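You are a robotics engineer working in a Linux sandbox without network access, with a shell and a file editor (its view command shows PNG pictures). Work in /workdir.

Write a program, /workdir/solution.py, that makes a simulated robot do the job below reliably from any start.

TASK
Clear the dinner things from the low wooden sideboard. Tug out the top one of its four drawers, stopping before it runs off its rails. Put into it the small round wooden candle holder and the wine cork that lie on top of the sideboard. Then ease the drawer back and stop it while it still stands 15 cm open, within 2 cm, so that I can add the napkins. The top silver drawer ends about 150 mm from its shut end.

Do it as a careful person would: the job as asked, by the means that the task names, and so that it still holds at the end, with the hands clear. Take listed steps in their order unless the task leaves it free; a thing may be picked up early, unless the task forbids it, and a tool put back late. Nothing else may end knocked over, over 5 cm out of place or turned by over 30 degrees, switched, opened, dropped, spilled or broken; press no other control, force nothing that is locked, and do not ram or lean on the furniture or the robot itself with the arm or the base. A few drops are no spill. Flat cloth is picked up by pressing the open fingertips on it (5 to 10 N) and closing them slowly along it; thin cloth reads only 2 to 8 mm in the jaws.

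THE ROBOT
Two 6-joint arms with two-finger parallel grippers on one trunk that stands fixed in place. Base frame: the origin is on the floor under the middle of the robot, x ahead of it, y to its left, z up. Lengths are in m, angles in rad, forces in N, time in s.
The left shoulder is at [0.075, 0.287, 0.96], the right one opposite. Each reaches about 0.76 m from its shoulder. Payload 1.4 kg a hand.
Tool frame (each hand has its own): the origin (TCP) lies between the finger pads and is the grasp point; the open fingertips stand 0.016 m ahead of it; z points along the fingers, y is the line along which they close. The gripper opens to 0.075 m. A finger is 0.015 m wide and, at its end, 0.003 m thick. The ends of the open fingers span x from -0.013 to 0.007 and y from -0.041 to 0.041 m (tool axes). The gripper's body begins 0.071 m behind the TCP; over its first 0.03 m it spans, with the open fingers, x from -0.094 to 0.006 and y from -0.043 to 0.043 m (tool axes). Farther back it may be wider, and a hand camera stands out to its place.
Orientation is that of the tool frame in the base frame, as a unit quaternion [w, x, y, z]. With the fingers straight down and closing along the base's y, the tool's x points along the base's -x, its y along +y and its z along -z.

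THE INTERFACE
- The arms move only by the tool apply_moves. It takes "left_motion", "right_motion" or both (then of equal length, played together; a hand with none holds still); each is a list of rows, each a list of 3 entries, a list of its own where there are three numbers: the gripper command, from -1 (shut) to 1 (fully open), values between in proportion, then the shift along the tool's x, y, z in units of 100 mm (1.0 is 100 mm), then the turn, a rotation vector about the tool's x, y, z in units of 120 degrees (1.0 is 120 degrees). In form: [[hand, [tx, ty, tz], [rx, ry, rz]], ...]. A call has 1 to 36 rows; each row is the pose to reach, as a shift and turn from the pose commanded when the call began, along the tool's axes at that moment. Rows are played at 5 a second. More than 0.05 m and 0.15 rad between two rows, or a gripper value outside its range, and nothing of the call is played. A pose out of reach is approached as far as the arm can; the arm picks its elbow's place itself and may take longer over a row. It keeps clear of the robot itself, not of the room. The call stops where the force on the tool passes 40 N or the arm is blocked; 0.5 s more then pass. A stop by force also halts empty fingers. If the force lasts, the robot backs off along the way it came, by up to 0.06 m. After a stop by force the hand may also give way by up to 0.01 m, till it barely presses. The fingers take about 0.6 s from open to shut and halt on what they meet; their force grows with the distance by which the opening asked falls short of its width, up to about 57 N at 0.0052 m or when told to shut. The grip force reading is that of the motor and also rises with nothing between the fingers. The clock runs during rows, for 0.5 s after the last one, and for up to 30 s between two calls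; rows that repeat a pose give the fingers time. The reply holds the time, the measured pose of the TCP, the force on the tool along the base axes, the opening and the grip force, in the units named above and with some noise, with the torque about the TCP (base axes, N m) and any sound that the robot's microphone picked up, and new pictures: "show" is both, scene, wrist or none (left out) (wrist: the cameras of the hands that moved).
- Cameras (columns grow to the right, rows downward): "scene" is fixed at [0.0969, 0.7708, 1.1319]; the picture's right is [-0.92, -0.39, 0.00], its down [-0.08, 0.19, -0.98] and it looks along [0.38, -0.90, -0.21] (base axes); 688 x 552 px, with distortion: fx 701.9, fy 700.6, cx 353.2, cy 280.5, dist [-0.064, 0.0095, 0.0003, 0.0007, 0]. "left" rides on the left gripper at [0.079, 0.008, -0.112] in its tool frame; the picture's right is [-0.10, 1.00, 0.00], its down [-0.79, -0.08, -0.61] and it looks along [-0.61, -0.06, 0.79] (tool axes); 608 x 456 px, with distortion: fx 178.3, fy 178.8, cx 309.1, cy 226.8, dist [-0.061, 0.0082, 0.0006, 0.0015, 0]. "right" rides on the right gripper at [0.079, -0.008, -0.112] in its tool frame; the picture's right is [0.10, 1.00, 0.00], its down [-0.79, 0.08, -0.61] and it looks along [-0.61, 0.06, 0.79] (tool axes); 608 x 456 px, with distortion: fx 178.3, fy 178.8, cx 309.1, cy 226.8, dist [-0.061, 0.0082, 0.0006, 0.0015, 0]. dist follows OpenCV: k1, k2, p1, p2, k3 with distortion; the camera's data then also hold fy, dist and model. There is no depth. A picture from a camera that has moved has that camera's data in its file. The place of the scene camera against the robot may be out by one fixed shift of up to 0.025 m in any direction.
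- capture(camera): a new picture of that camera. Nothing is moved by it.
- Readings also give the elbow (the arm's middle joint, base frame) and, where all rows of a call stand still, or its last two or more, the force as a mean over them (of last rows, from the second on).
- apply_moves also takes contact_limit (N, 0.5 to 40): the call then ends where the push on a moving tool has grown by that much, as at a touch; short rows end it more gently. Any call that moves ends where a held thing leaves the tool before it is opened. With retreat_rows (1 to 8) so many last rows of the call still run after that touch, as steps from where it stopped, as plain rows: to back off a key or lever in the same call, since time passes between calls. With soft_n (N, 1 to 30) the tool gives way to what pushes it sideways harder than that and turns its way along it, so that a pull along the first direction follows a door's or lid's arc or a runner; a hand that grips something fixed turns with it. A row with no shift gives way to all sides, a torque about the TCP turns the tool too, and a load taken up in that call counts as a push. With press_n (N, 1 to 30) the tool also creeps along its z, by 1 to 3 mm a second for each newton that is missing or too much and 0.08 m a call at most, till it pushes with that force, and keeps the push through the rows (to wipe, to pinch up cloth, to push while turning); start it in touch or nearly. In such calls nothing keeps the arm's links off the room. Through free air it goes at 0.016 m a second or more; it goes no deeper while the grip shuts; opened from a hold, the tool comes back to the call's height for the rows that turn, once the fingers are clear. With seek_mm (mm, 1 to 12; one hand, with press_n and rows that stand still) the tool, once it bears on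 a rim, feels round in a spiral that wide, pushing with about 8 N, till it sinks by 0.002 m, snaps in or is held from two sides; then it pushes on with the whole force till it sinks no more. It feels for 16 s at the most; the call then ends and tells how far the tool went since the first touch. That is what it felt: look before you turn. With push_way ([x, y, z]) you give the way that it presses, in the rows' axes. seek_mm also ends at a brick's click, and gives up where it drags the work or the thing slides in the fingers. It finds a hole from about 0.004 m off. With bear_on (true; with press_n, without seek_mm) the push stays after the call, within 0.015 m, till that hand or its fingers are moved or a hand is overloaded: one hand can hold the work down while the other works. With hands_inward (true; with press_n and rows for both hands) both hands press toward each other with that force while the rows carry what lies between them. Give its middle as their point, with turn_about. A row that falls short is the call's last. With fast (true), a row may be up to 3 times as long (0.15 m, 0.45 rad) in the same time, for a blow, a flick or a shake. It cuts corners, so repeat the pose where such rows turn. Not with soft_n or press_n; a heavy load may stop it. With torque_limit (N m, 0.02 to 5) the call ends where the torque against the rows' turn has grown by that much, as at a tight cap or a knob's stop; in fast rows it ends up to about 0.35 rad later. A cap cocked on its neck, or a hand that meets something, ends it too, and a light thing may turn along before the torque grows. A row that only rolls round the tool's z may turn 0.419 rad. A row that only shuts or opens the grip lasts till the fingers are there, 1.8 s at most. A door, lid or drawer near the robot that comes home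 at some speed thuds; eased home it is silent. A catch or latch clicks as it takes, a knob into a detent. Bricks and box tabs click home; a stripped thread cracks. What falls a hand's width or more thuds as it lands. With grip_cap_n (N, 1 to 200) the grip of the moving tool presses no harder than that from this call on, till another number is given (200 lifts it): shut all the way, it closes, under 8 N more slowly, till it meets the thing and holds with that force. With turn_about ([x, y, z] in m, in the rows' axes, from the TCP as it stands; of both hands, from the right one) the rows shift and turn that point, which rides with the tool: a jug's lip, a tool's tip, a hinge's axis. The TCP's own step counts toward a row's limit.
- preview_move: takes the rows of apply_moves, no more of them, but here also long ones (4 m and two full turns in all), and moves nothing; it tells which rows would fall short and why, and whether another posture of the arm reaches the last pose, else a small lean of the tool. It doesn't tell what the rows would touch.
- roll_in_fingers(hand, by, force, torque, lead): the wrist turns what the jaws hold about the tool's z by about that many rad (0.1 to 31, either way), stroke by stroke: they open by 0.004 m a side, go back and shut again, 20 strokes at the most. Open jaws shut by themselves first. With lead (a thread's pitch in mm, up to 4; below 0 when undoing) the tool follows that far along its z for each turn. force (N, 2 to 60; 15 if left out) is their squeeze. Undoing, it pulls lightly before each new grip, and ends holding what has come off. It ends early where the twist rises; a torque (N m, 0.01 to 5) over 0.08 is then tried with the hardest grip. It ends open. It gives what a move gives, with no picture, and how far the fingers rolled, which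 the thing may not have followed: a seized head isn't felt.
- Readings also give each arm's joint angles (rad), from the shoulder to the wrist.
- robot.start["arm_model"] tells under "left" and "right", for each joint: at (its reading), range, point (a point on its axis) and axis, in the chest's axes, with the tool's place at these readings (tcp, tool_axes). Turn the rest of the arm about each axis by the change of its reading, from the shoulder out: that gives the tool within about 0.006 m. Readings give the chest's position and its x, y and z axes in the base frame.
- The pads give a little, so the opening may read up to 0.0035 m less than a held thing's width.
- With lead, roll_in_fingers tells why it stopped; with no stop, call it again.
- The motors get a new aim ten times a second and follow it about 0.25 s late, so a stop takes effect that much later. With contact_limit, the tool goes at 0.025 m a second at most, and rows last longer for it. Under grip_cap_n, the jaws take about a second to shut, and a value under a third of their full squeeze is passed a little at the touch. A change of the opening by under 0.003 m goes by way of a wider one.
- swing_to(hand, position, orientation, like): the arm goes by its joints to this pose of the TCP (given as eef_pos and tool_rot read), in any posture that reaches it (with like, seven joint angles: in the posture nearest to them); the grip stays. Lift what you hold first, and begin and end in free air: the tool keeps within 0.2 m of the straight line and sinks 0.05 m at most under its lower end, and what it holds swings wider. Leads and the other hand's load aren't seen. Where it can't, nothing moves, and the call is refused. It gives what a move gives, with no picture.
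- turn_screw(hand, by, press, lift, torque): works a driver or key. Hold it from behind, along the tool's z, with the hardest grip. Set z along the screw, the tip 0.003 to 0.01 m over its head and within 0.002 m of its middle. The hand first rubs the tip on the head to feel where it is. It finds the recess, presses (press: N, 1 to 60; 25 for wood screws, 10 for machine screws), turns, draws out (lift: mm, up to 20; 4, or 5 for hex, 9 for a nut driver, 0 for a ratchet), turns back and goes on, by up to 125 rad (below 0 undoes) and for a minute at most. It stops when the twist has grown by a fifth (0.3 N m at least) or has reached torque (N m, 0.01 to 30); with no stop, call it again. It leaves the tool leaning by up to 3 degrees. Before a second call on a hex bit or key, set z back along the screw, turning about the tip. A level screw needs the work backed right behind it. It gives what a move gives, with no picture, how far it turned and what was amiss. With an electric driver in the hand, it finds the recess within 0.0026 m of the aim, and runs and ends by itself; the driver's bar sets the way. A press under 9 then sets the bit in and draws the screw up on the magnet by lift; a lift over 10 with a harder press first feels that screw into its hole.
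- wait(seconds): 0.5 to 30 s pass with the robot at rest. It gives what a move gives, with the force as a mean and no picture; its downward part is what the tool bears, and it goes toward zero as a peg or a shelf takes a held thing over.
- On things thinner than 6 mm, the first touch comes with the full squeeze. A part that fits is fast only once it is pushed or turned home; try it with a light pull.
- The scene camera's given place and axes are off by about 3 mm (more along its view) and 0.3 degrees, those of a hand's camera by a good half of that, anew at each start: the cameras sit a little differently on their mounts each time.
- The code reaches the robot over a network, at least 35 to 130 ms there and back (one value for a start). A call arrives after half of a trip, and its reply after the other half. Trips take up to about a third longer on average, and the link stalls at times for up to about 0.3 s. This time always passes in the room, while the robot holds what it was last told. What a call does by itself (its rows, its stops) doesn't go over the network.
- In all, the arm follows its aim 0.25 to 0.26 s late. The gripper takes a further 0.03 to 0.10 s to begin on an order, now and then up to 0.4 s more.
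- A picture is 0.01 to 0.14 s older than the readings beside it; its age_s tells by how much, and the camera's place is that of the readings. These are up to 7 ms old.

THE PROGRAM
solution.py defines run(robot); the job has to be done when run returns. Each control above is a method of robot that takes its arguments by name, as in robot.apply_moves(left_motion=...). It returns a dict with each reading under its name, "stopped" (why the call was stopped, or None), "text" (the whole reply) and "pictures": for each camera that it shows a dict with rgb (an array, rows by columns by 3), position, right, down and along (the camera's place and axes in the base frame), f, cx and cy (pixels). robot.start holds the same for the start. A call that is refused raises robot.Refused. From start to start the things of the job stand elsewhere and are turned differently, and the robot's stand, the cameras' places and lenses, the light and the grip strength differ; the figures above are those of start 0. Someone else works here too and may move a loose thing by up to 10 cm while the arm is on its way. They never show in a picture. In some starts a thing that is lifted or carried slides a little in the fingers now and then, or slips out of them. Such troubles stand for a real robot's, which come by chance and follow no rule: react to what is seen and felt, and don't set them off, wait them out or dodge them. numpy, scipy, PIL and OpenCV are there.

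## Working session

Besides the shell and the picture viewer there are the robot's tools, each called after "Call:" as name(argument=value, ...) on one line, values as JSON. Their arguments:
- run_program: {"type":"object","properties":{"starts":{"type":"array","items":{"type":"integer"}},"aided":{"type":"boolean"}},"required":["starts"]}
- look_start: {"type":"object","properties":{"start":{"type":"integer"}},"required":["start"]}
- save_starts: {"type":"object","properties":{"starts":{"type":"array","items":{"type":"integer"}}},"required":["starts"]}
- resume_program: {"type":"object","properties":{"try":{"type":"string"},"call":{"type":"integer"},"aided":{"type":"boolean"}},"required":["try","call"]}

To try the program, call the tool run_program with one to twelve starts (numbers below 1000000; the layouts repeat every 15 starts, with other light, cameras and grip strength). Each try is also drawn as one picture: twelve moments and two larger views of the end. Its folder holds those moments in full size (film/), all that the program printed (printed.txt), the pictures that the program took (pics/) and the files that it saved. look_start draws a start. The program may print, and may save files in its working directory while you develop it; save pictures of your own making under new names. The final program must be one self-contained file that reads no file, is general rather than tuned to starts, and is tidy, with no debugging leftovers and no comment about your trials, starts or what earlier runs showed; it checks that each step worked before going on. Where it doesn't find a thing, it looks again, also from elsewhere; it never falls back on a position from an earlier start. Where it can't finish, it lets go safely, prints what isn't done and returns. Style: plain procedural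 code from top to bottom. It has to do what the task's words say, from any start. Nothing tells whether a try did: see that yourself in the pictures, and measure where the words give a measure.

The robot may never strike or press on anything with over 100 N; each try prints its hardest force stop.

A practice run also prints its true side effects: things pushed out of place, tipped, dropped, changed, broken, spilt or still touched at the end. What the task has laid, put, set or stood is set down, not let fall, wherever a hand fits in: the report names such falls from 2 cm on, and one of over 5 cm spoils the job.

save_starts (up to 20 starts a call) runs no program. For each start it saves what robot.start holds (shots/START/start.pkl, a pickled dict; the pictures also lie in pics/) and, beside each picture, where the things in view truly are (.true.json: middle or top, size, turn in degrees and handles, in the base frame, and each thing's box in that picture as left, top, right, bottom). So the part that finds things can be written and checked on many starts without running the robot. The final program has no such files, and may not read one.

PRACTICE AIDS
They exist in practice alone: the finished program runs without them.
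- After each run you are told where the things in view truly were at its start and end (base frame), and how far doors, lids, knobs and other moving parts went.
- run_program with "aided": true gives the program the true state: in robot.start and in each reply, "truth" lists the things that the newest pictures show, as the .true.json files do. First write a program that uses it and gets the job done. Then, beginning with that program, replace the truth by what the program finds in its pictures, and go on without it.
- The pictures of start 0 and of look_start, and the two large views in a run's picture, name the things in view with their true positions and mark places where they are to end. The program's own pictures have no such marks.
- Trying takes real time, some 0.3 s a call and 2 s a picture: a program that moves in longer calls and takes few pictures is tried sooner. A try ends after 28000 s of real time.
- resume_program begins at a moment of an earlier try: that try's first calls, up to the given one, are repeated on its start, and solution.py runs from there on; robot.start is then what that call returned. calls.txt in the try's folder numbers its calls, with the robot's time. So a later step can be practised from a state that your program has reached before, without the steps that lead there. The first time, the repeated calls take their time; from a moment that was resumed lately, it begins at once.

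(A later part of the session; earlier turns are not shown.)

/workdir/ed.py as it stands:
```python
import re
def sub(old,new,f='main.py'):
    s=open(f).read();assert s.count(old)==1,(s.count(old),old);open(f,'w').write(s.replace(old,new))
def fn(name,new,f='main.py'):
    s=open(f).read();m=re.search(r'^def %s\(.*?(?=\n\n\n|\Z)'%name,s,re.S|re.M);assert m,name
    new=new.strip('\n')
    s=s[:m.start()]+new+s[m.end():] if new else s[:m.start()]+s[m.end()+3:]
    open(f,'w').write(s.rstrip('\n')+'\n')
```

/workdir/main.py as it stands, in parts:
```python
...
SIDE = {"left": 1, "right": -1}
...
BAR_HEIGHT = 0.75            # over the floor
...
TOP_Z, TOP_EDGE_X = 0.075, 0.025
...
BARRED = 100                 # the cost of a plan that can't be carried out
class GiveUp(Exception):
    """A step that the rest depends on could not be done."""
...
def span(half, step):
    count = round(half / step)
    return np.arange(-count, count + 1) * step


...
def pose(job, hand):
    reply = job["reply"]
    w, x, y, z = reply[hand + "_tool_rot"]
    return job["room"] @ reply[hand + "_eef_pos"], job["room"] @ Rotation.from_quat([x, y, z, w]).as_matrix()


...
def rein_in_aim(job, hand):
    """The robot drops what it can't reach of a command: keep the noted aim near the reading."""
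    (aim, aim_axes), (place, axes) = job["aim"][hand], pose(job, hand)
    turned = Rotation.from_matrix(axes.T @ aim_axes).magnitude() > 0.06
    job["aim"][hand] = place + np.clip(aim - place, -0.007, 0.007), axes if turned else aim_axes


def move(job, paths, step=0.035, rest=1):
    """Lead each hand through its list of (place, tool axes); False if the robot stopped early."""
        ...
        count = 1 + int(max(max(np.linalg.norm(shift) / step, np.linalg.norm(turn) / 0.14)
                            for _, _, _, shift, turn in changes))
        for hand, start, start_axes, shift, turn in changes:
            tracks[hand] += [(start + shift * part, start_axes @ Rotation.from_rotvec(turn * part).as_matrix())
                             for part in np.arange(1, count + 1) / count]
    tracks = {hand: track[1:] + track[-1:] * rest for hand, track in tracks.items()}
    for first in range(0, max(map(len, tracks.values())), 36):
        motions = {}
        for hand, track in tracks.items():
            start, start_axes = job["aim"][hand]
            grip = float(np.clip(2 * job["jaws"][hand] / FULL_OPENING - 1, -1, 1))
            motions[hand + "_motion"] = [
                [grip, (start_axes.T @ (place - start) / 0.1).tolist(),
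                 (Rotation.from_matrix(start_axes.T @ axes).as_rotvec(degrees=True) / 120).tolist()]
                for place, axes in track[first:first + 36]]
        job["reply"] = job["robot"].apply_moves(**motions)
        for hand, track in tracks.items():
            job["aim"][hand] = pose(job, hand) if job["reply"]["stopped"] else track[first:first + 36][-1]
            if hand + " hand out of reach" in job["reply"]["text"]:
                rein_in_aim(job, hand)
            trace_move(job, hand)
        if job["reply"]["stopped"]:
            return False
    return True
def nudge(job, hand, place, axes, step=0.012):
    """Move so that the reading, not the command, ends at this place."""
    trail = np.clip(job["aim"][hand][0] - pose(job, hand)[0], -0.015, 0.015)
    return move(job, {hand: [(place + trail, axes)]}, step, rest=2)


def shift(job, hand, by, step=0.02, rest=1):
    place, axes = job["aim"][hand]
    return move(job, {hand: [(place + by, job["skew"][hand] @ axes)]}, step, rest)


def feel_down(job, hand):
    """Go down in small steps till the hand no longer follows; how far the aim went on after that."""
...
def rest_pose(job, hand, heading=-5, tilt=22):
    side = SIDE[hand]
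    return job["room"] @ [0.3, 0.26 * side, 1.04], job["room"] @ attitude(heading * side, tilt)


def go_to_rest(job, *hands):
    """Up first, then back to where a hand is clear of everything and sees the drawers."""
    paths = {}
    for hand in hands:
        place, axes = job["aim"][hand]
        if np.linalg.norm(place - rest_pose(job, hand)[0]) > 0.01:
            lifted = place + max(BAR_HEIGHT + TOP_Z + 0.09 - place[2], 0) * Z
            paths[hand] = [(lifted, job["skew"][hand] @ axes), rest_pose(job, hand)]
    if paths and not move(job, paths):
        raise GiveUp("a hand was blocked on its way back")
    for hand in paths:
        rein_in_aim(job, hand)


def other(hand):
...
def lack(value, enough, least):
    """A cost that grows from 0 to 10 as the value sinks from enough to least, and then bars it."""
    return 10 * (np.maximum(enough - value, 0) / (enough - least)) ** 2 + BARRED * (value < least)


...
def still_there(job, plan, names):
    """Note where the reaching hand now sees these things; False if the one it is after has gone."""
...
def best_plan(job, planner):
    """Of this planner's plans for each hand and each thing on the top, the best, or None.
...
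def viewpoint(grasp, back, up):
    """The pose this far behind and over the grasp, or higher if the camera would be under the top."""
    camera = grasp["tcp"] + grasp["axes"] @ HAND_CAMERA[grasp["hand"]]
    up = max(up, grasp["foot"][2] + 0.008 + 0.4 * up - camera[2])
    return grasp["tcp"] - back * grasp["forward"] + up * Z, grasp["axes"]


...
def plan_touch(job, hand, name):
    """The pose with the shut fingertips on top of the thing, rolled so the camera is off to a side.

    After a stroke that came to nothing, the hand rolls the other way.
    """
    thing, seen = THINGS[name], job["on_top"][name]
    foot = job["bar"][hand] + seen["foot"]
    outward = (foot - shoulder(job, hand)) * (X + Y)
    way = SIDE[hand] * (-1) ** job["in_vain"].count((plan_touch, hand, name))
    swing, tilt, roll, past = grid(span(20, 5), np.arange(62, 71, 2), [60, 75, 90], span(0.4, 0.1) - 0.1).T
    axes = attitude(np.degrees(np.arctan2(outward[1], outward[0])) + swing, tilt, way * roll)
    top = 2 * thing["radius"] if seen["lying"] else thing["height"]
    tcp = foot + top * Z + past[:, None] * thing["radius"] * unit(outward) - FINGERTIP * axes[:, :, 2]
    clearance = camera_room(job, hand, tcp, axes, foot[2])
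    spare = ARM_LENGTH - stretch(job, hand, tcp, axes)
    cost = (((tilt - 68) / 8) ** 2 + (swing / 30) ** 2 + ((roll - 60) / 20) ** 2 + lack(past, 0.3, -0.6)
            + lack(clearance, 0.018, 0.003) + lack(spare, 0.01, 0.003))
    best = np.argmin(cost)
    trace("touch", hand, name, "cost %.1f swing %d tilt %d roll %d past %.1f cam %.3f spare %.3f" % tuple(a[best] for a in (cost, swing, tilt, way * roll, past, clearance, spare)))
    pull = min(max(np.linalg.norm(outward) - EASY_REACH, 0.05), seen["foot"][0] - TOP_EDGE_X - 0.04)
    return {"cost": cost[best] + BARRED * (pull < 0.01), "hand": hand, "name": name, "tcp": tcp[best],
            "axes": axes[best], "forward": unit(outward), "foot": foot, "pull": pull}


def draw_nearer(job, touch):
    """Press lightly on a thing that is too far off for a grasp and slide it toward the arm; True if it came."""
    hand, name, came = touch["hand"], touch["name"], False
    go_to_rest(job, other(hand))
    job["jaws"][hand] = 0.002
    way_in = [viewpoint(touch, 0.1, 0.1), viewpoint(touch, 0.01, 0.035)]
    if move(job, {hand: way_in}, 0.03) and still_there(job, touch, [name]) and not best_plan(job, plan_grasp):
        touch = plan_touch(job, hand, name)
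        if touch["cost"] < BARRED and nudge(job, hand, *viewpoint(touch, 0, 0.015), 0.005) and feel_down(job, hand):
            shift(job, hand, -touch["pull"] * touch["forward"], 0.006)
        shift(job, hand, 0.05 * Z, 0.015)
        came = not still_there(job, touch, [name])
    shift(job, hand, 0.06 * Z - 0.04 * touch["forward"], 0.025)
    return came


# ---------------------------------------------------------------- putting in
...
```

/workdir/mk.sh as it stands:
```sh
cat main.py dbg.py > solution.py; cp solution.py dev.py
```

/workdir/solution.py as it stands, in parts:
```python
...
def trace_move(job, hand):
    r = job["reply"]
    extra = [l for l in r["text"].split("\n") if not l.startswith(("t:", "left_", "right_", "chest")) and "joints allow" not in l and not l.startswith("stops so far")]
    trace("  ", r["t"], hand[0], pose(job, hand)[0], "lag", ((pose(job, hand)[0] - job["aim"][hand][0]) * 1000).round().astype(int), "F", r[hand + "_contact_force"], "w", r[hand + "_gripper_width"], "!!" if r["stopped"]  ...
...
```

```bash
cd /workdir && for s in 84 90; do echo == $s; grep -v "^   [0-9]\|^look\|^bar" runs/016_start$s/log.txt | awk '!/^(plan|touch)/ || $6<100' | cut -c1-125; done
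```

```text
== 84
open by reading 0.26
seen survey top candle holder 1.603 [ 0.701 -0.04   0.828]  true [ 0.704 -0.045  0.838] 0
seen survey top wine cork 1.59 [0.731 0.124 0.829]  true [0.735 0.122 0.845] 0
touch left candle holder cost 0.0 swing 0 tilt 68 roll 60 past 0.3 cam 0.027 spare 0.029
touch right candle holder cost 0.0 swing 0 tilt 68 roll -60 past 0.3 cam 0.027 spare 0.066
seen close right candle holder 2.195 [ 0.698 -0.046  0.832]  true [ 0.704 -0.045  0.838] 0
touch right candle holder cost 0.0 swing 0 tilt 68 roll -60 past 0.3 cam 0.027 spare 0.073
seen survey top candle holder 1.879 [ 0.783 -0.013  0.829]  true [ 0.783 -0.014  0.838] 0
seen survey top wine cork 1.568 [0.735 0.125 0.831]  true [0.735 0.122 0.845] 0
plan left wine cork cost 0.8 swing 0 tilt 56 roll 0 tip 0.013 past 0.014 cam 0.023 spare 0.007
seen close left candle holder 3.644 [ 0.784 -0.011  0.824]  true [ 0.783 -0.014  0.838] 0
seen close left wine cork 1.823 [0.74  0.123 0.826]  true [0.735 0.122 0.845] 0
plan left wine cork cost 1.0 swing 0 tilt 58 roll 0 tip 0.013 past 0.014 cam 0.019 spare 0.009
seen close left wine cork 2.416 [0.735 0.124 0.825]  true [0.735 0.122 0.845] 0
plan left wine cork cost 0.9 swing 0 tilt 58 roll 0 tip 0.013 past 0.014 cam 0.023 spare 0.013
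spot [ 0.524 -0.009  0.695] clutter 0.171 0.967
release [ 0.522 -0.008  0.692] floor 0.695
seen drawer left wine cork 3.448 [ 0.525 -0.011  0.693]  true [ 0.524 -0.011  0.712] 0
seen survey top candle holder 1.844 [ 0.781 -0.01   0.83 ]  true [ 0.783 -0.014  0.838] 0
touch left candle holder cost 15.9 swing -15 tilt 70 roll 90 past -0.5 cam 0.064 spare 0.005
touch right candle holder cost 5.8 swing 15 tilt 70 roll -90 past -0.2 cam 0.064 spare 0.009
seen close right candle holder 1.577 [ 0.777 -0.017  0.831]  true [ 0.783 -0.014  0.838] 0
touch right candle holder cost 2.4 swing 15 tilt 70 roll -75 past 0.0 cam 0.042 spare 0.009
seen close right candle holder 2.298 [ 0.782 -0.009  0.831]  true [ 0.781 -0.013  0.838] 0
touch left candle holder cost 16.7 swing -15 tilt 70 roll 90 past -0.5 cam 0.064 spare 0.004
touch right candle holder cost 6.3 swing -15 tilt 70 roll 90 past -0.2 cam 0.047 spare 0.008
touch left candle holder cost 16.7 swing -15 tilt 70 roll 90 past -0.5 cam 0.064 spare 0.004
touch right candle holder cost 6.3 swing -15 tilt 70 roll 90 past -0.2 cam 0.047 spare 0.008
seen close right candle holder 1.454 [ 0.776 -0.008  0.834]  true [ 0.781 -0.013  0.838] 0
touch right candle holder cost 3.5 swing -10 tilt 70 roll 75 past -0.1 cam 0.026 spare 0.008
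seen close right candle holder 2.819 [ 0.769 -0.012  0.83 ]  true [ 0.769 -0.014  0.838] 0
touch left candle holder cost 5.8 swing -15 tilt 70 roll 90 past -0.2 cam 0.064 spare 0.009
touch right candle holder cost 0.9 swing 10 tilt 70 roll -75 past 0.2 cam 0.042 spare 0.010
touch left candle holder cost 5.8 swing -15 tilt 70 roll 90 past -0.2 cam 0.064 spare 0.009
touch right candle holder cost 0.9 swing 10 tilt 70 roll -75 past 0.2 cam 0.042 spare 0.010
seen close left candle holder 1.459 [ 0.772 -0.011  0.825]  true [ 0.769 -0.014  0.838] 0
touch left candle holder cost 6.8 swing -15 tilt 70 roll 90 past -0.2 cam 0.064 spare 0.008
seen close left candle holder 1.433 [ 0.772 -0.011  0.821]  true [ 0.767 -0.012  0.838] 0
touch left candle holder cost 7.7 swing 15 tilt 70 roll -90 past -0.3 cam 0.047 spare 0.008
touch right candle holder cost 1.9 swing 10 tilt 70 roll -75 past 0.0 cam 0.042 spare 0.009
touch left candle holder cost 7.7 swing 15 tilt 70 roll -90 past -0.3 cam 0.047 spare 0.008
touch right candle holder cost 1.9 swing 10 tilt 70 roll -75 past 0.0 cam 0.042 spare 0.009
seen close left candle holder 1.545 [ 0.771 -0.009  0.83 ]  true [ 0.767 -0.012  0.838] 0
touch left candle holder cost 6.1 swing 10 tilt 70 roll -90 past -0.2 cam 0.047 spare 0.008
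seen close left candle holder 1.66 [ 0.766 -0.     0.824]  true [ 0.767 -0.012  0.838] 0
touch left candle holder cost 1.9 swing -10 tilt 70 roll 75 past 0.0 cam 0.042 spare 0.010
touch right candle holder cost 1.4 swing 10 tilt 70 roll -75 past 0.1 cam 0.042 spare 0.009
touch left candle holder cost 1.9 swing -10 tilt 70 roll 75 past 0.0 cam 0.042 spare 0.010
touch right candle holder cost 1.4 swing 10 tilt 70 roll -75 past 0.1 cam 0.042 spare 0.009
seen close right candle holder 1.564 [ 0.763 -0.011  0.835]  true [ 0.767 -0.012  0.838] 0
plan right candle holder cost 31.4 swing -15 tilt 74 roll 5 tip 0.013 past 0.003 cam 0.005 spare 0.003
plan right candle holder cost 31.4 swing -15 tilt 74 roll 5 tip 0.013 past 0.003 cam 0.005 spare 0.003
plan right candle holder cost 31.4 swing -15 tilt 74 roll 5 tip 0.013 past 0.003 cam 0.005 spare 0.003
seen close right candle holder 2.553 [ 0.765 -0.01   0.833]  true [ 0.767 -0.012  0.838] 0
touch left candle holder cost 3.7 swing -10 tilt 70 roll 90 past 0.0 cam 0.064 spare 0.009
touch right candle holder cost 0.7 swing -10 tilt 70 roll 75 past 0.3 cam 0.026 spare 0.011
touch left candle holder cost 3.7 swing -10 tilt 70 roll 90 past 0.0 cam 0.064 spare 0.009
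touch right candle holder cost 0.7 swing -10 tilt 70 roll 75 past 0.3 cam 0.026 spare 0.011
seen close left candle holder 1.509 [ 0.77  -0.008  0.825]  true [ 0.767 -0.012  0.838] 0
touch left candle holder cost 4.6 swing -15 tilt 70 roll 90 past -0.1 cam 0.064 spare 0.009
seen close left candle holder 1.324 [0.749 0.005 0.827]  true [ 0.75  -0.003  0.838] 0
plan left candle holder cost 11.5 swing 15 tilt 74 roll -5 tip 0.013 past 0.010 cam 0.011 spare 0.003
plan right candle holder cost 13.1 swing -15 tilt 76 roll 5 tip 0.013 past 0.010 cam 0.009 spare 0.004
plan left candle holder cost 11.5 swing 15 tilt 74 roll -5 tip 0.013 past 0.010 cam 0.011 spare 0.003
plan right candle holder cost 13.1 swing -15 tilt 76 roll 5 tip 0.013 past 0.010 cam 0.009 spare 0.004
seen close left candle holder 2.881 [ 0.748 -0.001  0.825]  true [ 0.75  -0.003  0.838] 0
plan left candle holder cost 11.1 swing 15 tilt 76 roll -5 tip 0.013 past 0.010 cam 0.010 spare 0.006
seen close left candle holder 2.315 [ 0.75  -0.001  0.826]  true [ 0.75  -0.003  0.838] 0
plan left candle holder cost 13.2 swing 15 tilt 76 roll -5 tip 0.013 past 0.010 cam 0.009 spare 0.004
spot [0.532 0.049 0.695] clutter 0.475 0.984
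release [0.536 0.049 0.698] floor 0.695
seen drawer left candle holder 2.472 [0.54  0.039 0.688]  true [0.538 0.043 0.705] 0
open by reading 0.15
open by sight [0.146 0.146]
== 90
open by reading 0.259
seen survey top candle holder 1.791 [ 0.734 -0.168  0.824]  true [ 0.735 -0.165  0.838] 0
seen survey top wine cork 2.006 [ 0.66  -0.005  0.824]  true [ 0.66  -0.002  0.845] 0
touch right candle holder cost 0.0 swing 0 tilt 68 roll -60 past 0.3 cam 0.027 spare 0.069
seen close right candle holder 1.595 [ 0.741 -0.168  0.821]  true [ 0.735 -0.165  0.838] 0
touch right candle holder cost 0.0 swing 0 tilt 68 roll -60 past 0.3 cam 0.027 spare 0.062
seen survey top candle holder 2.352 [ 0.792 -0.149  0.825]  true [ 0.799 -0.149  0.838] 0
seen survey top wine cork 2.059 [ 0.658 -0.007  0.823]  true [ 0.66  -0.002  0.845] 0
plan left wine cork cost 0.2 swing 0 tilt 50 roll 0 tip 0.013 past 0.014 cam 0.084 spare 0.008
plan right wine cork cost 0.2 swing 0 tilt 50 roll 0 tip 0.013 past 0.014 cam 0.086 spare 0.010
seen close right candle holder 3.606 [ 0.795 -0.15   0.824]  true [ 0.799 -0.149  0.838] 0
seen close right wine cork 1.818 [ 0.66  -0.005  0.824]  true [ 0.66  -0.002  0.845] 0
plan right wine cork cost 0.2 swing 0 tilt 50 roll 0 tip 0.013 past 0.014 cam 0.083 spare 0.009
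seen close right wine cork 2.488 [ 0.665 -0.001  0.824]  true [ 0.66  -0.002  0.845] 0
plan right wine cork cost 0.4 swing 0 tilt 52 roll 0 tip 0.013 past 0.014 cam 0.079 spare 0.010
spot [ 0.52  -0.068  0.695] clutter 0.117 0.781
release [ 0.521 -0.065  0.691] floor 0.695
seen drawer right wine cork 2.503 [ 0.518 -0.066  0.693]  true [ 0.517 -0.063  0.712] 0
seen survey top candle holder 2.333 [ 0.795 -0.151  0.823]  true [ 0.799 -0.149  0.838] 0
touch right candle holder cost 0.1 swing 0 tilt 70 roll -60 past 0.3 cam 0.022 spare 0.010
seen close right candle holder 1.772 [ 0.798 -0.156  0.821]  true [ 0.799 -0.149  0.838] 0
touch right candle holder cost 0.1 swing 5 tilt 70 roll -60 past 0.3 cam 0.022 spare 0.010
seen close right candle holder 2.571 [ 0.792 -0.152  0.821]  true [ 0.788 -0.15   0.838] 0
touch right candle holder cost 0.2 swing -10 tilt 66 roll 60 past 0.3 cam 0.017 spare 0.010
touch right candle holder cost 0.2 swing -10 tilt 66 roll 60 past 0.3 cam 0.017 spare 0.010
seen close right candle holder 1.547 [ 0.786 -0.147  0.826]  true [ 0.788 -0.15   0.838] 0
touch right candle holder cost 0.1 swing -5 tilt 66 roll 60 past 0.3 cam 0.017 spare 0.010
seen close right candle holder 2.359 [ 0.736 -0.161  0.822]  true [ 0.735 -0.16   0.838] 0
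plan right candle holder cost 0.7 swing 0 tilt 56 roll 0 tip 0.009 past 0.014 cam 0.024 spare 0.011
plan right candle holder cost 0.7 swing 0 tilt 56 roll 0 tip 0.009 past 0.014 cam 0.024 spare 0.011
seen close right candle holder 2.233 [ 0.74  -0.159  0.821]  true [ 0.735 -0.16   0.838] 0
plan right candle holder cost 0.8 swing 0 tilt 56 roll 0 tip 0.009 past 0.014 cam 0.021 spare 0.007
seen close right candle holder 3.161 [ 0.734 -0.161  0.822]  true [ 0.735 -0.16   0.838] 0
plan right candle holder cost 1.0 swing 0 tilt 56 roll 0 tip 0.009 past 0.014 cam 0.026 spare 0.006
spot [ 0.52  -0.123  0.695] clutter 0.124 1.0
release [ 0.521 -0.119  0.69 ] floor 0.695
seen drawer right candle holder 1.389 [ 0.52  -0.114  0.695]  true [ 0.521 -0.11   0.705] 0
open by reading 0.149
open by sight [0.143 0.145]
```

```bash
cd /workdir && python - <<'E'
import glob,re
for d in sorted(glob.glob('runs/016*')):
    L=[l for l in open(d+'/log.txt').read().split('\n') if not l.startswith(('plan','look'))]
    print('==',d)
    idx=[i for i,l in enumerate(L) if l.startswith('touch') and L[i-1].startswith('seen close') and L[i+1].startswith('  ')][1:]
    for i in idx:
        j=i+1
        while not L[j].startswith('seen'): j+=1
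        print(L[i-1][:100]);print(L[i]);
        for l in L[j-5:j-1]: print(l[:90])
        print(L[j][:100]);print()
E
```

```text
== runs/016_start81
seen close left candle holder 1.428 [ 0.761 -0.014  0.83 ]  true [ 0.767 -0.009  0.838] 0
touch left candle holder cost 1.1 swing -15 tilt 70 roll 75 past 0.2 cam 0.042 spare 0.009
   136.8 l [ 0.755 -0.012  0.872] lag [ 0 -3 10] F [-9.5  3.4  1.8] w 0.001  
   138.0 l [ 0.756 -0.013  0.872] lag [ 1 -4 15] F [-0.3  0.2  1.3] w 0.001  
   139.2 l [ 0.757 -0.013  0.871] lag [ 2 -4 19] F [-7.5  3.5  2.5] w 0.001  
   143.0 l [0.682 0.022 0.87 ] lag [ 7 -5 18] F [ 5.7 -3.7 -0.3] w 0.001  
seen close left candle holder 1.304 [0.69  0.025 0.835]  true [0.694 0.024 0.838] 0

== runs/016_start83
seen close right candle holder 1.636 [ 0.806 -0.09   0.842]  true [ 0.807 -0.097  0.838] 0
touch right candle holder cost 2.9 swing 15 tilt 70 roll -75 past -0.1 cam 0.042 spare 0.009
   134.5 r [ 0.791 -0.099  0.88 ] lag [ 1  1 10] F [-3.6 -1.2  1.4] w 0.004  
   135.7 r [ 0.792 -0.099  0.879] lag [ 2  1 15] F [-6.3 -2.   2.2] w 0.004  
   136.8 r [ 0.792 -0.099  0.879] lag [ 2  1 20] F [-7.3 -2.2  2.4] w 0.004  
   141.0 r [ 0.706 -0.123  0.878] lag [ 8  3 18] F [ 5.1  1.7 -1.1] w 0.004  
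seen close right candle holder 1.33 [ 0.719 -0.118  0.845]  true [ 0.721 -0.121  0.838] 0

== runs/016_start84
seen close right candle holder 1.577 [ 0.777 -0.017  0.831]  true [ 0.783 -0.014  0.838] 0
touch right candle holder cost 2.4 swing 15 tilt 70 roll -75 past 0.0 cam 0.042 spare 0.009
   134.3 r [ 0.766 -0.025  0.868] lag [ 0  3 10] F [-1.4  0.3  1.5] w 0.004  
   135.4 r [ 0.766 -0.025  0.866] lag [ 1  3 14] F [-6.  -2.5  2.4] w 0.004  
   136.6 r [ 0.767 -0.025  0.866] lag [ 2  3 18] F [-1.3  0.2  1.8] w 0.004  
   140.5 r [ 0.682 -0.06   0.842] lag [ 1  1 -6] F [ 4.3  3.2 -2.3] w 0.004  
seen close right candle holder 2.298 [ 0.782 -0.009  0.831]  true [ 0.781 -0.013  0.838] 0

seen close right candle holder 1.454 [ 0.776 -0.008  0.834]  true [ 0.781 -0.013  0.838] 0
touch right candle holder cost 3.5 swing -10 tilt 70 roll 75 past -0.1 cam 0.026 spare 0.008
   158.5 r [ 0.761 -0.01   0.867] lag [ 0  2 12] F [2.7 1.4 1.2] w 0.004  
   159.6 r [ 0.762 -0.009  0.867] lag [ 2  2 16] F [-8.8 -2.5  2.8] w 0.004  
   160.8 r [ 0.763 -0.01   0.866] lag [ 2  2 21] F [-7.1 -3.   3. ] w 0.004  
   164.7 r [ 0.674 -0.044  0.842] lag [ 0  3 -4] F [ 8.5  4.  -3.3] w 0.004  
seen close right candle holder 2.819 [ 0.769 -0.012  0.83 ]  true [ 0.769 -0.014  0.838] 0

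seen close left candle holder 1.459 [ 0.772 -0.011  0.825]  true [ 0.769 -0.014  0.838] 0
touch left candle holder cost 6.8 swing -15 tilt 70 roll 90 past -0.2 cam 0.064 spare 0.008
   184.9 l [ 0.759 -0.002  0.858] lag [ 0 -2 11] F [-7.1  2.1  2.7] w 0.003  
   186.0 l [ 0.76  -0.002  0.857] lag [ 1 -2 15] F [-7.7  4.   3. ] w 0.003  
   187.2 l [ 0.76  -0.002  0.857] lag [ 2 -2 20] F [-7.6  3.1  3.5] w 0.003  
   191.3 l [0.669 0.037 0.832] lag [-1 -2 -5] F [ 3.7 -2.7 -3.3] w 0.003  
seen close left candle holder 1.433 [ 0.772 -0.011  0.821]  true [ 0.767 -0.012  0.838] 0

seen close left candle holder 1.545 [ 0.771 -0.009  0.83 ]  true [ 0.767 -0.012  0.838] 0
touch left candle holder cost 6.1 swing 10 tilt 70 roll -90 past -0.2 cam 0.047 spare 0.008
   226.0 l [0.636 0.051 0.835] lag [-5  6 14] F [-4.4  1.8  2.8] w 0.003  
   227.2 l [0.637 0.051 0.834] lag [-4  6 18] F [-4.2  1.2  4.3] w 0.003  
   228.3 l [0.64  0.05  0.834] lag [-2  5 23] F [-4.4  1.   3.5] w 0.003  
   232.3 l [0.549 0.091 0.814] lag [-5  8  3] F [ 5.1 -2.  -5.1] w 0.003  
seen close left candle holder 1.66 [ 0.766 -0.     0.824]  true [ 0.767 -0.012  0.838] 0

seen close left candle holder 1.509 [ 0.77  -0.008  0.825]  true [ 0.767 -0.012  0.838] 0
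touch left candle holder cost 4.6 swing -15 tilt 70 roll 90 past -0.1 cam 0.064 spare 0.009
   271.3 l [0.758 0.001 0.858] lag [-4  4  6] F [-6.5  2.2  2.2] w 0.003  
   272.4 l [0.758 0.    0.857] lag [-3  4 11] F [-8.3  3.2  3.1] w 0.003  
   273.6 l [ 0.76  -0.     0.857] lag [-2  3 15] F [-6.4  2.5  3.6] w 0.003  
   277.5 l [0.672 0.039 0.832] lag [-4  5 -9] F [ 3.2 -1.8 -2. ] w 0.003  
seen close left candle holder 1.324 [0.749 0.005 0.827]  true [ 0.75  -0.003  0.838] 0

== runs/016_start87
seen close right candle holder 1.772 [ 0.79  -0.054  0.829]  true [ 0.792 -0.048  0.838] 0
touch right candle holder cost 2.5 swing 15 tilt 70 roll -75 past 0.0 cam 0.042 spare 0.008
   136.2 r [ 0.78  -0.062  0.859] lag [ 1  2 12] F [-8.5 -1.8  2.3] w 0.003  
   137.3 r [ 0.781 -0.062  0.859] lag [ 2  2 16] F [-8.1 -1.5  3.3] w 0.003  
   138.5 r [ 0.783 -0.061  0.858] lag [ 4  3 21] F [-6.7 -1.9  3.5] w 0.003  
   142.2 r [ 0.704 -0.088  0.856] lag [ 9  4 19] F [ 5.1  1.9 -0.4] w 0.003  
seen close right candle holder 1.98 [ 0.712 -0.085  0.826]  true [ 0.715 -0.074  0.838] 0

== runs/016_start90
seen close right candle holder 1.772 [ 0.798 -0.156  0.821]  true [ 0.799 -0.149  0.838] 0
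touch right candle holder cost 0.1 swing 5 tilt 70 roll -60 past 0.3 cam 0.022 spare 0.010
   143.4 r [ 0.792 -0.16   0.857] lag [2 1 9] F [-7.  -0.9  2.4] w 0.003  
   144.6 r [ 0.792 -0.16   0.858] lag [ 2  2 14] F [0.5 0.2 1.9] w 0.003  
   145.9 r [ 0.793 -0.16   0.857] lag [ 3  1 18] F [-3.8 -0.3  2.6] w 0.003  
   149.3 r [ 0.721 -0.176  0.832] lag [ 2  0 -6] F [ 5.8  1.8 -2.7] w 0.003  
seen close right candle holder 2.571 [ 0.792 -0.152  0.821]  true [ 0.788 -0.15   0.838] 0

seen close right candle holder 1.547 [ 0.786 -0.147  0.826]  true [ 0.788 -0.15   0.838] 0
touch right candle holder cost 0.1 swing -5 tilt 66 roll 60 past 0.3 cam 0.017 spare 0.010
   167.2 r [ 0.778 -0.151  0.857] lag [2 1 8] F [-10.1  -0.9   3.1] w 0.003  
   168.4 r [ 0.778 -0.15   0.856] lag [ 3  1 11] F [-1.7  0.   1.6] w 0.003  
   169.6 r [ 0.78  -0.15   0.855] lag [ 5  2 16] F [-5.9 -1.1  2.5] w 0.003  
   172.7 r [ 0.725 -0.161  0.854] lag [10  3 14] F [ 5.6  0.7 -0.2] w 0.003  
seen close right candle holder 2.359 [ 0.736 -0.161  0.822]  true [ 0.735 -0.16   0.838] 0

== runs/016_start98
seen close right candle holder 1.608 [ 0.784 -0.097  0.844]  true [ 0.788 -0.103  0.838] 0
touch right candle holder cost 0.0 swing 0 tilt 68 roll -60 past 0.3 cam 0.027 spare 0.011
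   136.8 r [ 0.777 -0.102  0.88 ] lag [ 1 -1  9] F [-8.7 -2.7  1.7] w 0.002  
   138.0 r [ 0.778 -0.102  0.88 ] lag [ 2 -1 13] F [-7.6 -2.4  3. ] w 0.002  
   139.2 r [ 0.779 -0.101  0.88 ] lag [ 3 -1 18] F [-9.2 -3.1  2.4] w 0.002  
   142.6 r [ 0.716 -0.119  0.878] lag [10  1 17] F [5.6 1.6 0.1] w 0.002  
seen close right candle holder 2.121 [ 0.728 -0.108  0.846]  true [ 0.73  -0.119  0.838] 0
```

```bash
cd /workdir && awk '$1>191 && $1<240' runs/016_start84/log.txt | grep "^   " | cut -c1-260
```

```text
   191.3 l [0.669 0.037 0.832] lag [-1 -2 -5] F [ 3.7 -2.7 -3.3] w 0.003  
   192.8 l [0.67  0.038 0.879] lag [ 0 -1 -8] F [ 4.2 -2.1 -2. ] w 0.003  
   195.8 l [0.633 0.054 0.942] lag [ 0  0 -3] F [ 4.  -1.3 -1.3] w 0.003  
   197.3 l [0.635 0.053 0.943] lag [-7  7  7] F [-0.7  0.   0.7] w 0.003 !!  left hand out of reach, approached as far as the arm can: row 4 (row 4: joint 6 at its end (1 is at the shoulder); short by 0.001 m and 0.122 rad)
   199.7 l [0.635 0.052 0.943] lag [-7  7  7] F [-2.4  1.1 -0.6] w 0.003 !!  left hand out of reach, approached as far as the arm can: row 1 (row 1: joint 6 at its end (1 is at the shoulder); short by 0.004 m and 0.087 rad)
   200.8 l [0.635 0.052 0.944] lag [-7  7 13] F [-2.6  1.1  1.5] w 0.003  
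   202.0 l [0.636 0.051 0.942] lag [-6  6 16] F [-3.1  0.9  1.5] w 0.003  
   203.1 l [0.637 0.051 0.938] lag [-5  6 18] F [-2.8  0.7  2.2] w 0.003  
   204.3 l [0.638 0.05  0.936] lag [-4  5 20] F [-0.3 -0.3  2.8] w 0.003  
   205.4 l [0.638 0.05  0.931] lag [-4  5 20] F [-0.1  0.3  1.5] w 0.003  
   206.6 l [0.638 0.05  0.925] lag [-4  5 19] F [-1.1  1.2  1.9] w 0.003  
   207.7 l [0.638 0.05  0.921] lag [-3  5 20] F [0.7 0.5 2.7] w 0.003  
   208.8 l [0.638 0.05  0.914] lag [-4  5 18] F [-0.3  0.1  2.1] w 0.003  
   210.0 l [0.639 0.05  0.91 ] lag [-3  5 19] F [-0.5 -0.3  2.7] w 0.003  
   211.2 l [0.638 0.05  0.904] lag [-3  5 18] F [0.2 0.  2.3] w 0.003  
   212.3 l [0.639 0.05  0.899] lag [-3  5 18] F [-0.4 -0.3  2.1] w 0.003  
   213.4 l [0.639 0.05  0.896] lag [-3  5 20] F [1.2 0.3 1.6] w 0.003  
   214.6 l [0.639 0.049 0.89 ] lag [-3  4 19] F [0.8 0.3 1.5] w 0.003  
   215.7 l [0.639 0.05  0.886] lag [-3  5 20] F [1.3 0.2 2.6] w 0.003  
   216.9 l [0.639 0.05  0.88 ] lag [-3  5 19] F [1.2 0.3 2.3] w 0.003  
   218.0 l [0.638 0.051 0.876] lag [-3  6 20] F [ 0.2 -0.8  0.9] w 0.003  
   219.2 l [0.638 0.05  0.867] lag [-4  6 16] F [-1.6 -0.2  2.6] w 0.003  
   220.3 l [0.638 0.051 0.862] lag [-4  6 17] F [-0.5  1.2  1.8] w 0.003  
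   221.5 l [0.638 0.051 0.858] lag [-4  6 17] F [1.5 0.1 0.8] w 0.003  
   222.6 l [0.638 0.051 0.852] lag [-4  6 16] F [-0.3  1.   1.1] w 0.003  
   223.7 l [0.637 0.051 0.845] lag [-4  6 14] F [-2.   0.5  2.8] w 0.003  
   224.9 l [0.637 0.051 0.84 ] lag [-5  6 14] F [-4.8  1.3  2. ] w 0.003  
   226.0 l [0.636 0.051 0.835] lag [-5  6 14] F [-4.4  1.8  2.8] w 0.003  
   227.2 l [0.637 0.051 0.834] lag [-4  6 18] F [-4.2  1.2  4.3] w 0.003  
   228.3 l [0.64  0.05  0.834] lag [-2  5 23] F [-4.4  1.   3.5] w 0.003  
   232.3 l [0.549 0.091 0.814] lag [-5  8  3] F [ 5.1 -2.  -5.1] w 0.003  
   233.8 l [0.552 0.09  0.867] lag [-3  7  6] F [ 2.7 -1.8 -4.9] w 0.003  
   236.8 l [0.516 0.104 0.931] lag [-1  6 10] F [ 2.5 -0.3 -1.7] w 0.003  
```

```bash
cd /workdir && grep -H 'out of reach\|stopped in' runs/00[789]*/log.txt runs/01*/log.txt | cut -c1-300
```

```text
runs/014_start68/log.txt:   238.6 r [ 0.809 -0.098  0.878] lag [0 0 0] F [ 5.5  1.6 -3.1] w 0.003 !! stopped in row 1 (right hand): the force on the tool passed its limit at 40 N (the readings are from after the stop); the commanded pose is now the measured one stops so far: 1, the hardest at 40 N s
runs/016_start84/log.txt:   197.3 l [0.635 0.053 0.943] lag [-7  7  7] F [-0.7  0.   0.7] w 0.003 !!  left hand out of reach, approached as far as the arm can: row 4 (row 4: joint 6 at its end (1 is at the shoulder); short by 0.001 m and 0.122 rad)
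runs/016_start84/log.txt:   199.7 l [0.635 0.052 0.943] lag [-7  7  7] F [-2.4  1.1 -0.6] w 0.003 !!  left hand out of reach, approached as far as the arm can: row 1 (row 1: joint 6 at its end (1 is at the shoulder); short by 0.004 m and 0.087 rad)
```

```bash
cd /workdir && python - <<'E'
from ed import *
sub("span(0.4, 0.1) - 0.1).T","span(0.4, 0.1)).T")
sub("lack(past, 0.3, -0.6)","2 * lack(past, 0.5, -0.5)")
sub("lack(spare, 0.01, 0.003)","0.5 * lack(spare, 0.01, 0.003)")
sub("(((tilt - 68) / 8) ** 2","(((tilt - 64) / 8) ** 2")
sub('''        for hand, track in tracks.items():
            job["aim"][hand] = pose(job, hand) if job["reply"]["stopped"] else track[first:first + 36][-1]
            if hand + " hand out of reach" in job["reply"]["text"]:
                rein_in_aim(job, hand)
            trace_move(job, hand)
        if job["reply"]["stopped"]:
            return False
''','''        cut_short = job["reply"]["stopped"] or "out of reach" in job["reply"]["text"]
        for hand, track in tracks.items():
            job["aim"][hand] = pose(job, hand) if cut_short else track[first:first + 36][-1]
            trace_move(job, hand)
        if cut_short:
            return False
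''')
fn('go_to_rest','''
def go_to_rest(job, *hands):
    """Up first, then back to where a hand is clear of everything and sees the drawers."""
    for headroom in (0.09, 0.16):
        paths = {}
        for hand in hands:
            place, axes = job["aim"][hand]
            if np.linalg.norm(place - rest_pose(job, hand)[0]) > 0.01:
                lifted = place + max(BAR_HEIGHT + TOP_Z + headroom - place[2], 0) * Z
                paths[hand] = [(lifted, job["skew"][hand] @ axes), rest_pose(job, hand)]
        if not paths or move(job, paths):
            return
    raise GiveUp("a hand was blocked on its way back")
''')
fn('draw_nearer','''
def draw_nearer(job, touch):
    """Press lightly on a thing that is too far off for a grasp and slide it toward the arm; True if it came."""
    hand, name, came = touch["hand"], touch["name"], False
    go_to_rest(job, *SIDE)
    job["jaws"][hand] = 0.002
    way_in = [viewpoint(touch, 0.1, 0.1), viewpoint(touch, 0.01, 0.035)]
    if move(job, {hand: way_in}, 0.03) and still_there(job, touch, [name]) and not best_plan(job, plan_grasp):
        touch, before = plan_touch(job, hand, name), job["on_top"][name]["foot"]
        if touch["cost"] < BARRED and nudge(job, hand, *viewpoint(touch, 0, 0.015), 0.005) and feel_down(job, hand):
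            shift(job, hand, -touch["pull"] * touch["forward"], 0.006)
        shift(job, hand, 0.05 * Z, 0.015)
        came = not still_there(job, touch, [name]) or (before - job["on_top"][name]["foot"]) @ touch["forward"] > 0.008
    shift(job, hand, 0.06 * Z - 0.04 * touch["forward"], 0.025)
    return came
''')
E
sh mk.sh; cat x5.py >> solution.py; awk 'length>120' main.py | grep -v trace
```

```text
(no output)
```

Call:
run_program(starts=[84,90,96,99,102,113], aided=true)

```text
start 84: the program ran to its end; ended at 179 s after 116 calls; force stops 0; side effects: none; picture: runs/017_start84/film.png
truly, at the start (base frame, m): top silver drawer middle [0.786, 0.0, 0.707], slid to 0.0 (shut 0.0, open 0.31); candle holder middle [0.704, -0.045, 0.838], turned -175.0 degrees; wine cork middle [0.735, 0.122, 0.845], turned 0.0 degrees
truly, at the end (base frame, m): top silver drawer middle [0.638, 0.0, 0.707], slid to 0.1474 (shut 0.0, open 0.31); candle holder middle [0.646, 0.043, 0.705], turned 121.0 degrees; top silver drawer compartment top [0.696, 0.0, 0.692], turned 0.0 degrees; wine cork middle [0.627, -0.003, 0.712], turned -53.0 degrees
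truly, parts that move: top silver drawer slides from 0 (shut) to 310 (open) mm: 0 at the start, 0 to 256.4 on the way, 147.4 at the end; third silver drawer slides from 0 (shut) to 310 (open) mm: 0 at the start, 0 to 0 on the way, 0 at the end; second silver drawer slides from 0 (shut) to 310 (open) mm: 0 at the start, 0 to 0 on the way, 0 at the end
goal 0.7478115929608035 got [0.753 0.009 0.838] 0.7587687394720476
The top drawer stands 146 mm open.
The candle holder is in the drawer.
The wine cork is in the drawer.

start 90: the program ran to its end; ended at 216 s after 130 calls; force stops 0; side effects: none; picture: runs/017_start90/film.png
truly, at the start (base frame, m): top silver drawer middle [0.786, -0.05, 0.707], slid to 0.0 (shut 0.0, open 0.31); candle holder middle [0.735, -0.165, 0.838], turned -88.0 degrees; wine cork middle [0.66, -0.002, 0.845], turned -127.0 degrees
truly, at the end (base frame, m): top silver drawer middle [0.636, -0.05, 0.707], slid to 0.1498 (shut 0.0, open 0.31); candle holder middle [0.639, -0.118, 0.705], turned -30.0 degrees; top silver drawer compartment top [0.693, -0.05, 0.692], turned 0.0 degrees; wine cork middle [0.625, -0.061, 0.712], turned -85.0 degrees
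truly, parts that move: top silver drawer slides from 0 (shut) to 310 (open) mm: 0 at the start, 0 to 256.3 on the way, 149.8 at the end; third silver drawer slides from 0 (shut) to 310 (open) mm: 0 at the start, 0 to 0 on the way, 0 at the end; second silver drawer slides from 0 (shut) to 310 (open) mm: 0 at the start, 0 to 0 on the way, 0 at the end
goal 0.7496950793197512 got [ 0.787 -0.151  0.838] 0.742111851407859
The top drawer stands 149 mm open.
The candle holder is in the drawer.
The wine cork is in the drawer.

start 96: the program ran to its end; ended at 223 s after 140 calls; force stops 0; side effects: none; picture: runs/017_start96/film.png
truly, at the start (base frame, m): top silver drawer middle [0.786, 0.0, 0.707], slid to 0.0 (shut 0.0, open 0.31); candle holder middle [0.721, 0.013, 0.838], turned 35.0 degrees; wine cork middle [0.71, 0.14, 0.845], turned -160.0 degrees
truly, at the end (base frame, m): top silver drawer middle [0.636, 0.0, 0.707], slid to 0.1499 (shut 0.0, open 0.31); candle holder middle [0.633, -0.07, 0.713], turned -173.0 degrees; top silver drawer compartment top [0.693, 0.0, 0.692], turned 0.0 degrees; wine cork middle [0.634, -0.011, 0.712], turned 148.0 degrees
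truly, parts that move: top silver drawer slides from 0 (shut) to 310 (open) mm: 0 at the start, 0 to 259.4 on the way, 149.9 at the end; third silver drawer slides from 0 (shut) to 310 (open) mm: 0 at the start, 0 to 0 on the way, 0 at the end; second silver drawer slides from 0 (shut) to 310 (open) mm: 0 at the start, 0 to 0 on the way, 0 at the end
goal 0.7776180355617109 got [ 0.775 -0.013  0.838] 0.7805088084064139
The top drawer stands 149 mm open.
The candle holder is in the drawer.
The wine cork is in the drawer.

start 99: the program ran to its end; ended at 215 s after 132 calls; force stops 0; side effects: none; picture: runs/017_start99/film.png
truly, at the start (base frame, m): top silver drawer middle [0.786, 0.0, 0.707], slid to 0.0 (shut 0.0, open 0.31); candle holder middle [0.704, -0.045, 0.838], turned -175.0 degrees; wine cork middle [0.735, 0.122, 0.845], turned 0.0 degrees
truly, at the end (base frame, m): top silver drawer middle [0.638, 0.0, 0.707], slid to 0.1478 (shut 0.0, open 0.31); candle holder middle [0.641, -0.076, 0.706], turned -142.0 degrees; top silver drawer compartment top [0.695, 0.0, 0.692], turned 0.0 degrees; wine cork middle [0.627, -0.011, 0.712], turned -58.0 degrees
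truly, parts that move: top silver drawer slides from 0 (shut) to 310 (open) mm: 0 at the start, 0 to 256.8 on the way, 147.8 at the end; third silver drawer slides from 0 (shut) to 310 (open) mm: 0 at the start, 0 to 0 on the way, 0 at the end; second silver drawer slides from 0 (shut) to 310 (open) mm: 0 at the start, 0 to 0 on the way, 0 at the end
goal 0.7665296677603545 got [ 0.774 -0.017  0.838] 0.7680397125149193
The top drawer stands 147 mm open.
The candle holder is in the drawer.
The wine cork is in the drawer.

start 102: the program ran to its end; ended at 207 s after 131 calls; force stops 0; side effects: none; picture: runs/017_start102/film.png
truly, at the start (base frame, m): top silver drawer middle [0.786, -0.05, 0.707], slid to 0.0 (shut 0.0, open 0.31); candle holder middle [0.718, -0.074, 0.838], turned 107.0 degrees; wine cork middle [0.754, 0.013, 0.845], turned 108.0 degrees
truly, at the end (base frame, m): top silver drawer middle [0.639, -0.05, 0.707], slid to 0.1468 (shut 0.0, open 0.31); candle holder middle [0.652, -0.123, 0.706], turned 138.0 degrees; top silver drawer compartment top [0.696, -0.05, 0.692], turned 0.0 degrees; wine cork middle [0.625, -0.064, 0.712], turned 45.0 degrees
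truly, parts that move: top silver drawer slides from 0 (shut) to 310 (open) mm: 0 at the start, 0 to 253.5 on the way, 146.8 at the end; monday lid turns from 0 (shut) to 120 (open) degrees: -0 at the start, -0 to -0 on the way, -0 at the end; third silver drawer slides from 0 (shut) to 310 (open) mm: 0 at the start, 0 to 0 on the way, 0 at the end; second silver drawer slides from 0 (shut) to 310 (open) mm: 0 at the start, 0 to 0 on the way, 0 at the end
goal 0.7606380003888344 got [ 0.777 -0.052  0.838] 0.758678456264576
The top drawer stands 144 mm open.
The candle holder is in the drawer.
The wine cork is in the drawer.

start 113: the program ran to its end; ended at 196 s after 120 calls; force stops 0; side effects: none; picture: runs/017_start113/film.png
truly, at the start (base frame, m): top silver drawer middle [0.786, 0.05, 0.707], slid to 0.0 (shut 0.0, open 0.31); candle holder middle [0.745, -0.118, 0.838], turned 164.0 degrees; wine cork middle [0.734, 0.215, 0.845], turned -84.0 degrees
truly, at the end (base frame, m): top silver drawer middle [0.638, 0.05, 0.707], slid to 0.1479 (shut 0.0, open 0.31); candle holder middle [0.637, 0.047, 0.705], turned -137.0 degrees; top silver drawer compartment top [0.695, 0.05, 0.692], turned 0.0 degrees; wine cork middle [0.645, 0.135, 0.712], turned -147.0 degrees
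truly, parts that move: top silver drawer slides from 0 (shut) to 310 (open) mm: 0 at the start, 0 to 257.8 on the way, 147.9 at the end; third silver drawer slides from 0 (shut) to 310 (open) mm: 0 at the start, 0 to 0 on the way, 0 at the end; second silver drawer slides from 0 (shut) to 310 (open) mm: 0 at the start, 0 to 0 on the way, 0 at the end
goal 0.7696463387288719 got [ 0.744 -0.191  0.838] 0.6926304931202495
The top drawer stands 146 mm open.
The candle holder is in the drawer.
The wine cork is in the drawer.
```

```bash
cd /workdir && grep -v "^look\|^bar" runs/017_start96/log.txt | awk '!/^(plan|touch)/ || $6<100' | cut -c1-125 | awk '/^touch right candle/{n++} n>=3' | head -80; grep "^look" runs/017_start96/log.txt | tail -12
```

```text
touch right candle holder cost 14.9 swing 10 tilt 70 roll -90 past -0.1 cam 0.064 spare 0.003
   130.7 r [ 0.768 -0.023  0.859] lag [0 2 0] F [ 8.   4.1 -1.4] w 0.003  
   131.8 r [ 0.769 -0.023  0.856] lag [1 2 2] F [-2.3 -0.3  1.2] w 0.003  
   133.0 r [ 0.769 -0.023  0.852] lag [1 1 4] F [-1.7  0.4  1.4] w 0.003  
   134.2 r [ 0.77  -0.022  0.851] lag [2 2 7] F [-2.7  0.   2.7] w 0.002  
   135.3 r [ 0.772 -0.022  0.85 ] lag [ 4  2 12] F [-2.3 -0.8  3.6] w 0.002  
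   136.5 r [ 0.772 -0.022  0.85 ] lag [ 4  3 16] F [-3.8 -1.3  2.6] w 0.002  
   140.7 r [ 0.679 -0.06   0.826] lag [ 2  0 -8] F [ 5.   1.9 -2.1] w 0.002  
   142.2 r [ 0.678 -0.061  0.868] lag [  1  -1 -15] F [ 2.9  1.8 -2.1] w 0.003  
seen close right candle holder 1.628 [ 0.752 -0.031  0.821]  true [ 0.746 -0.028  0.845] 92
   145.4 r [ 0.643 -0.075  0.934] lag [ 3 -1 -1] F [ 4.1  1.9 -1.6] w 0.003  
plan left candle holder cost 25.2 swing 10 tilt 76 roll -5 tip 0.013 past 0.006 cam 0.006 spare 0.000
plan right candle holder cost 9.3 swing -15 tilt 72 roll 5 tip 0.013 past 0.010 cam 0.012 spare 0.005
plan left candle holder cost 25.2 swing 10 tilt 76 roll -5 tip 0.013 past 0.006 cam 0.006 spare 0.000
plan right candle holder cost 9.3 swing -15 tilt 72 roll 5 tip 0.013 past 0.010 cam 0.012 spare 0.005
   149.6 r [ 0.702 -0.038  0.898] lag [ 0 -1  8] F [-3.7 -0.7  0.4] w 0.075  
seen close right candle holder 3.266 [ 0.738 -0.032  0.826]  true [ 0.746 -0.028  0.845] 92
plan right candle holder cost 4.7 swing -15 tilt 72 roll 5 tip 0.013 past 0.014 cam 0.021 spare 0.010
   152.9 r [ 0.725 -0.032  0.882] lag [0 0 8] F [-5.9 -2.8  0.8] w 0.075  
seen close right candle holder 3.563 [ 0.742 -0.031  0.825]  true [ 0.746 -0.028  0.845] 92
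plan right candle holder cost 5.5 swing -15 tilt 72 roll 5 tip 0.013 past 0.014 cam 0.017 spare 0.005
   156.7 r [ 0.743 -0.03   0.848] lag [ 2  2 12] F [1.9 2.4 1.4] w 0.075  
   157.9 r [ 0.74  -0.031  0.84 ] lag [ 2  2 10] F [-3.3 -1.5  0.8] w 0.075  
   159.7 r [ 0.742 -0.03   0.841] lag [ 3  3 10] F [-4.  -2.1  1.3] w 0.044  
   164.2 r [ 0.525 -0.069  0.752] lag [2 1 5] F [-0.1  1.1  0.8] w 0.044  
spot [ 0.527 -0.08   0.692] clutter 0.176 1.0
   167.2 r [ 0.528 -0.075  0.733] lag [3 0 6] F [0.3 0.3 1.2] w 0.044  
   168.5 r [ 0.526 -0.076  0.718] lag [ 3 -1  5] F [ 0.4 -0.7  1.1] w 0.044  
   169.7 r [ 0.528 -0.075  0.717] lag [4 0 9] F [-2.4 -0.6  3.3] w 0.044  
   170.8 r [ 0.53  -0.073  0.716] lag [ 6  2 13] F [-3.1 -1.7  4.3] w 0.044  
   171.8 r [ 0.53  -0.073  0.717] lag [6 2 6] F [-0.8  0.3  0.5] w 0.044  
   173.6 r [ 0.527 -0.074  0.715] lag [3 1 4] F [-1.1  0.1 -0.4] w 0.062  
release [ 0.527 -0.08   0.7  ] floor 0.692
   175.1 r [ 0.522 -0.076  0.753] lag [-2 -1 -8] F [ 1.1  0.4 -0.7] w 0.062  
seen drawer right candle holder 0.508 [ 0.522 -0.084  0.706]  true [ 0.523 -0.07   0.713] 92
   178.8 r [ 0.522 -0.077  0.924] lag [-2 -2 -8] F [ 0.7  0.7 -2. ] w 0.062  
   181.6 l [0.593 0.152 0.971] lag [-3  3  6] F [-7.1  2.  -1.3] w 0.004  
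   181.6 r [ 0.596 -0.151  0.97 ] lag [ 0 -1  5] F [-3.4 -1.8  0.1] w 0.004  
seen survey top candle holder 1.007 [ 0.671 -0.17   0.814]  true [ 0.523 -0.07   0.713] 92
seen survey drawer candle holder 0.07 [0.693 0.224 0.711]  true [ 0.523 -0.07   0.713] 92
   187.3 l [0.49  0.15  0.958] lag [4 2 3] F [ 4.  -0.7  0.7] w 0.004  
   187.3 r [ 0.492 -0.149  0.954] lag [ 6  1 -1] F [4.1 1.4 0.2] w 0.004  
seen survey top candle holder 0.613 [ 0.675 -0.169  0.817]  true [ 0.523 -0.07   0.713] 92
seen survey drawer candle holder 2.983 [ 0.527 -0.066  0.69 ]  true [ 0.523 -0.07   0.713] 92
   193.8 r [ 0.3   -0.256  1.04 ] lag [0 4 0] F [-2.7  0.8 -3.8] w 0.004  
   197.3 l [ 0.317 -0.016  0.826] lag [-2 -3  9] F [ 0.2 -1.1  1.1] w 0.039  
   200.7 l [ 0.336 -0.009  0.786] lag [-1 -3  9] F [-1.5  0.3  1.6] w 0.039  
   202.4 l [ 0.344 -0.006  0.759] lag [-4  1  5] F [-3.2  3.5  1.6] w 0.039  
   204.2 l [ 0.346 -0.006  0.76 ] lag [-1  0  6] F [-2.6  2.5  2.5] w 0.012  
   207.6 l [ 0.448 -0.004  0.76 ] lag [-10   3   1] F [-4.7  2.4  4. ] w 0.012  
   209.1 l [ 0.456 -0.003  0.76 ] lag [-12   3   1] F [-5.3  2.8  3.1] w 0.012  
   210.5 l [ 0.455 -0.004  0.76 ] lag [-1 -1  0] F [ 0.9 -0.2 -0.1] w 0.012  
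   212.2 l [ 0.455 -0.004  0.76 ] lag [-1 -1  0] F [ 0.8 -0.9 -1.2] w 0.04  
   213.6 l [ 0.436 -0.002  0.78 ] lag [ 0  1 -2] F [ 4.2 -3.4 -2.3] w 0.04  
   214.9 l [ 0.371 -0.005  0.847] lag [-3 -1 -1] F [ 1.3 -3.5 -1.7] w 0.04  
open by reading 0.152
   218.3 l [0.298 0.258 1.038] lag [-2 -2 -2] F [ 0.2 -2.   0.5] w 0.04  
   219.9 l [0.298 0.258 1.038] lag [-2 -2 -2] F [ 0.1 -1.3 -1.4] w 0.004  
   219.9 r [ 0.301 -0.256  1.041] lag [1 4 1] F [-0.3  0.4 -0.4] w 0.004  
open by sight [0.151 0.147]
look 18 still_there right [ 2.9 -1.  -0.9]
look 19 still_there right [ 3.6 -2.2 -0.4]
look 20 still_there right [ 3.6 -3.1 -0.6]
look 21 put_in right [ 1.8 -0.6 -1.3]
look 22 check_in_drawer right [ 1.8 -0.4 -1.2]
look 23 survey left [ 0.2  2.  -0.6]
look 24 survey right [ 3.  -2.3 -1.5]
look 25 survey left [0.9 2.1 0.1]
look 26 survey right [ 2.9 -2.1 -2. ]
look 27 grip_bar left [ 1.9  1.2 -0.1]
look 28 measure_drawer left [-0.4  1.6 -0.2]
look 29 measure_drawer right [ 2.2 -3.  -2.3]
```

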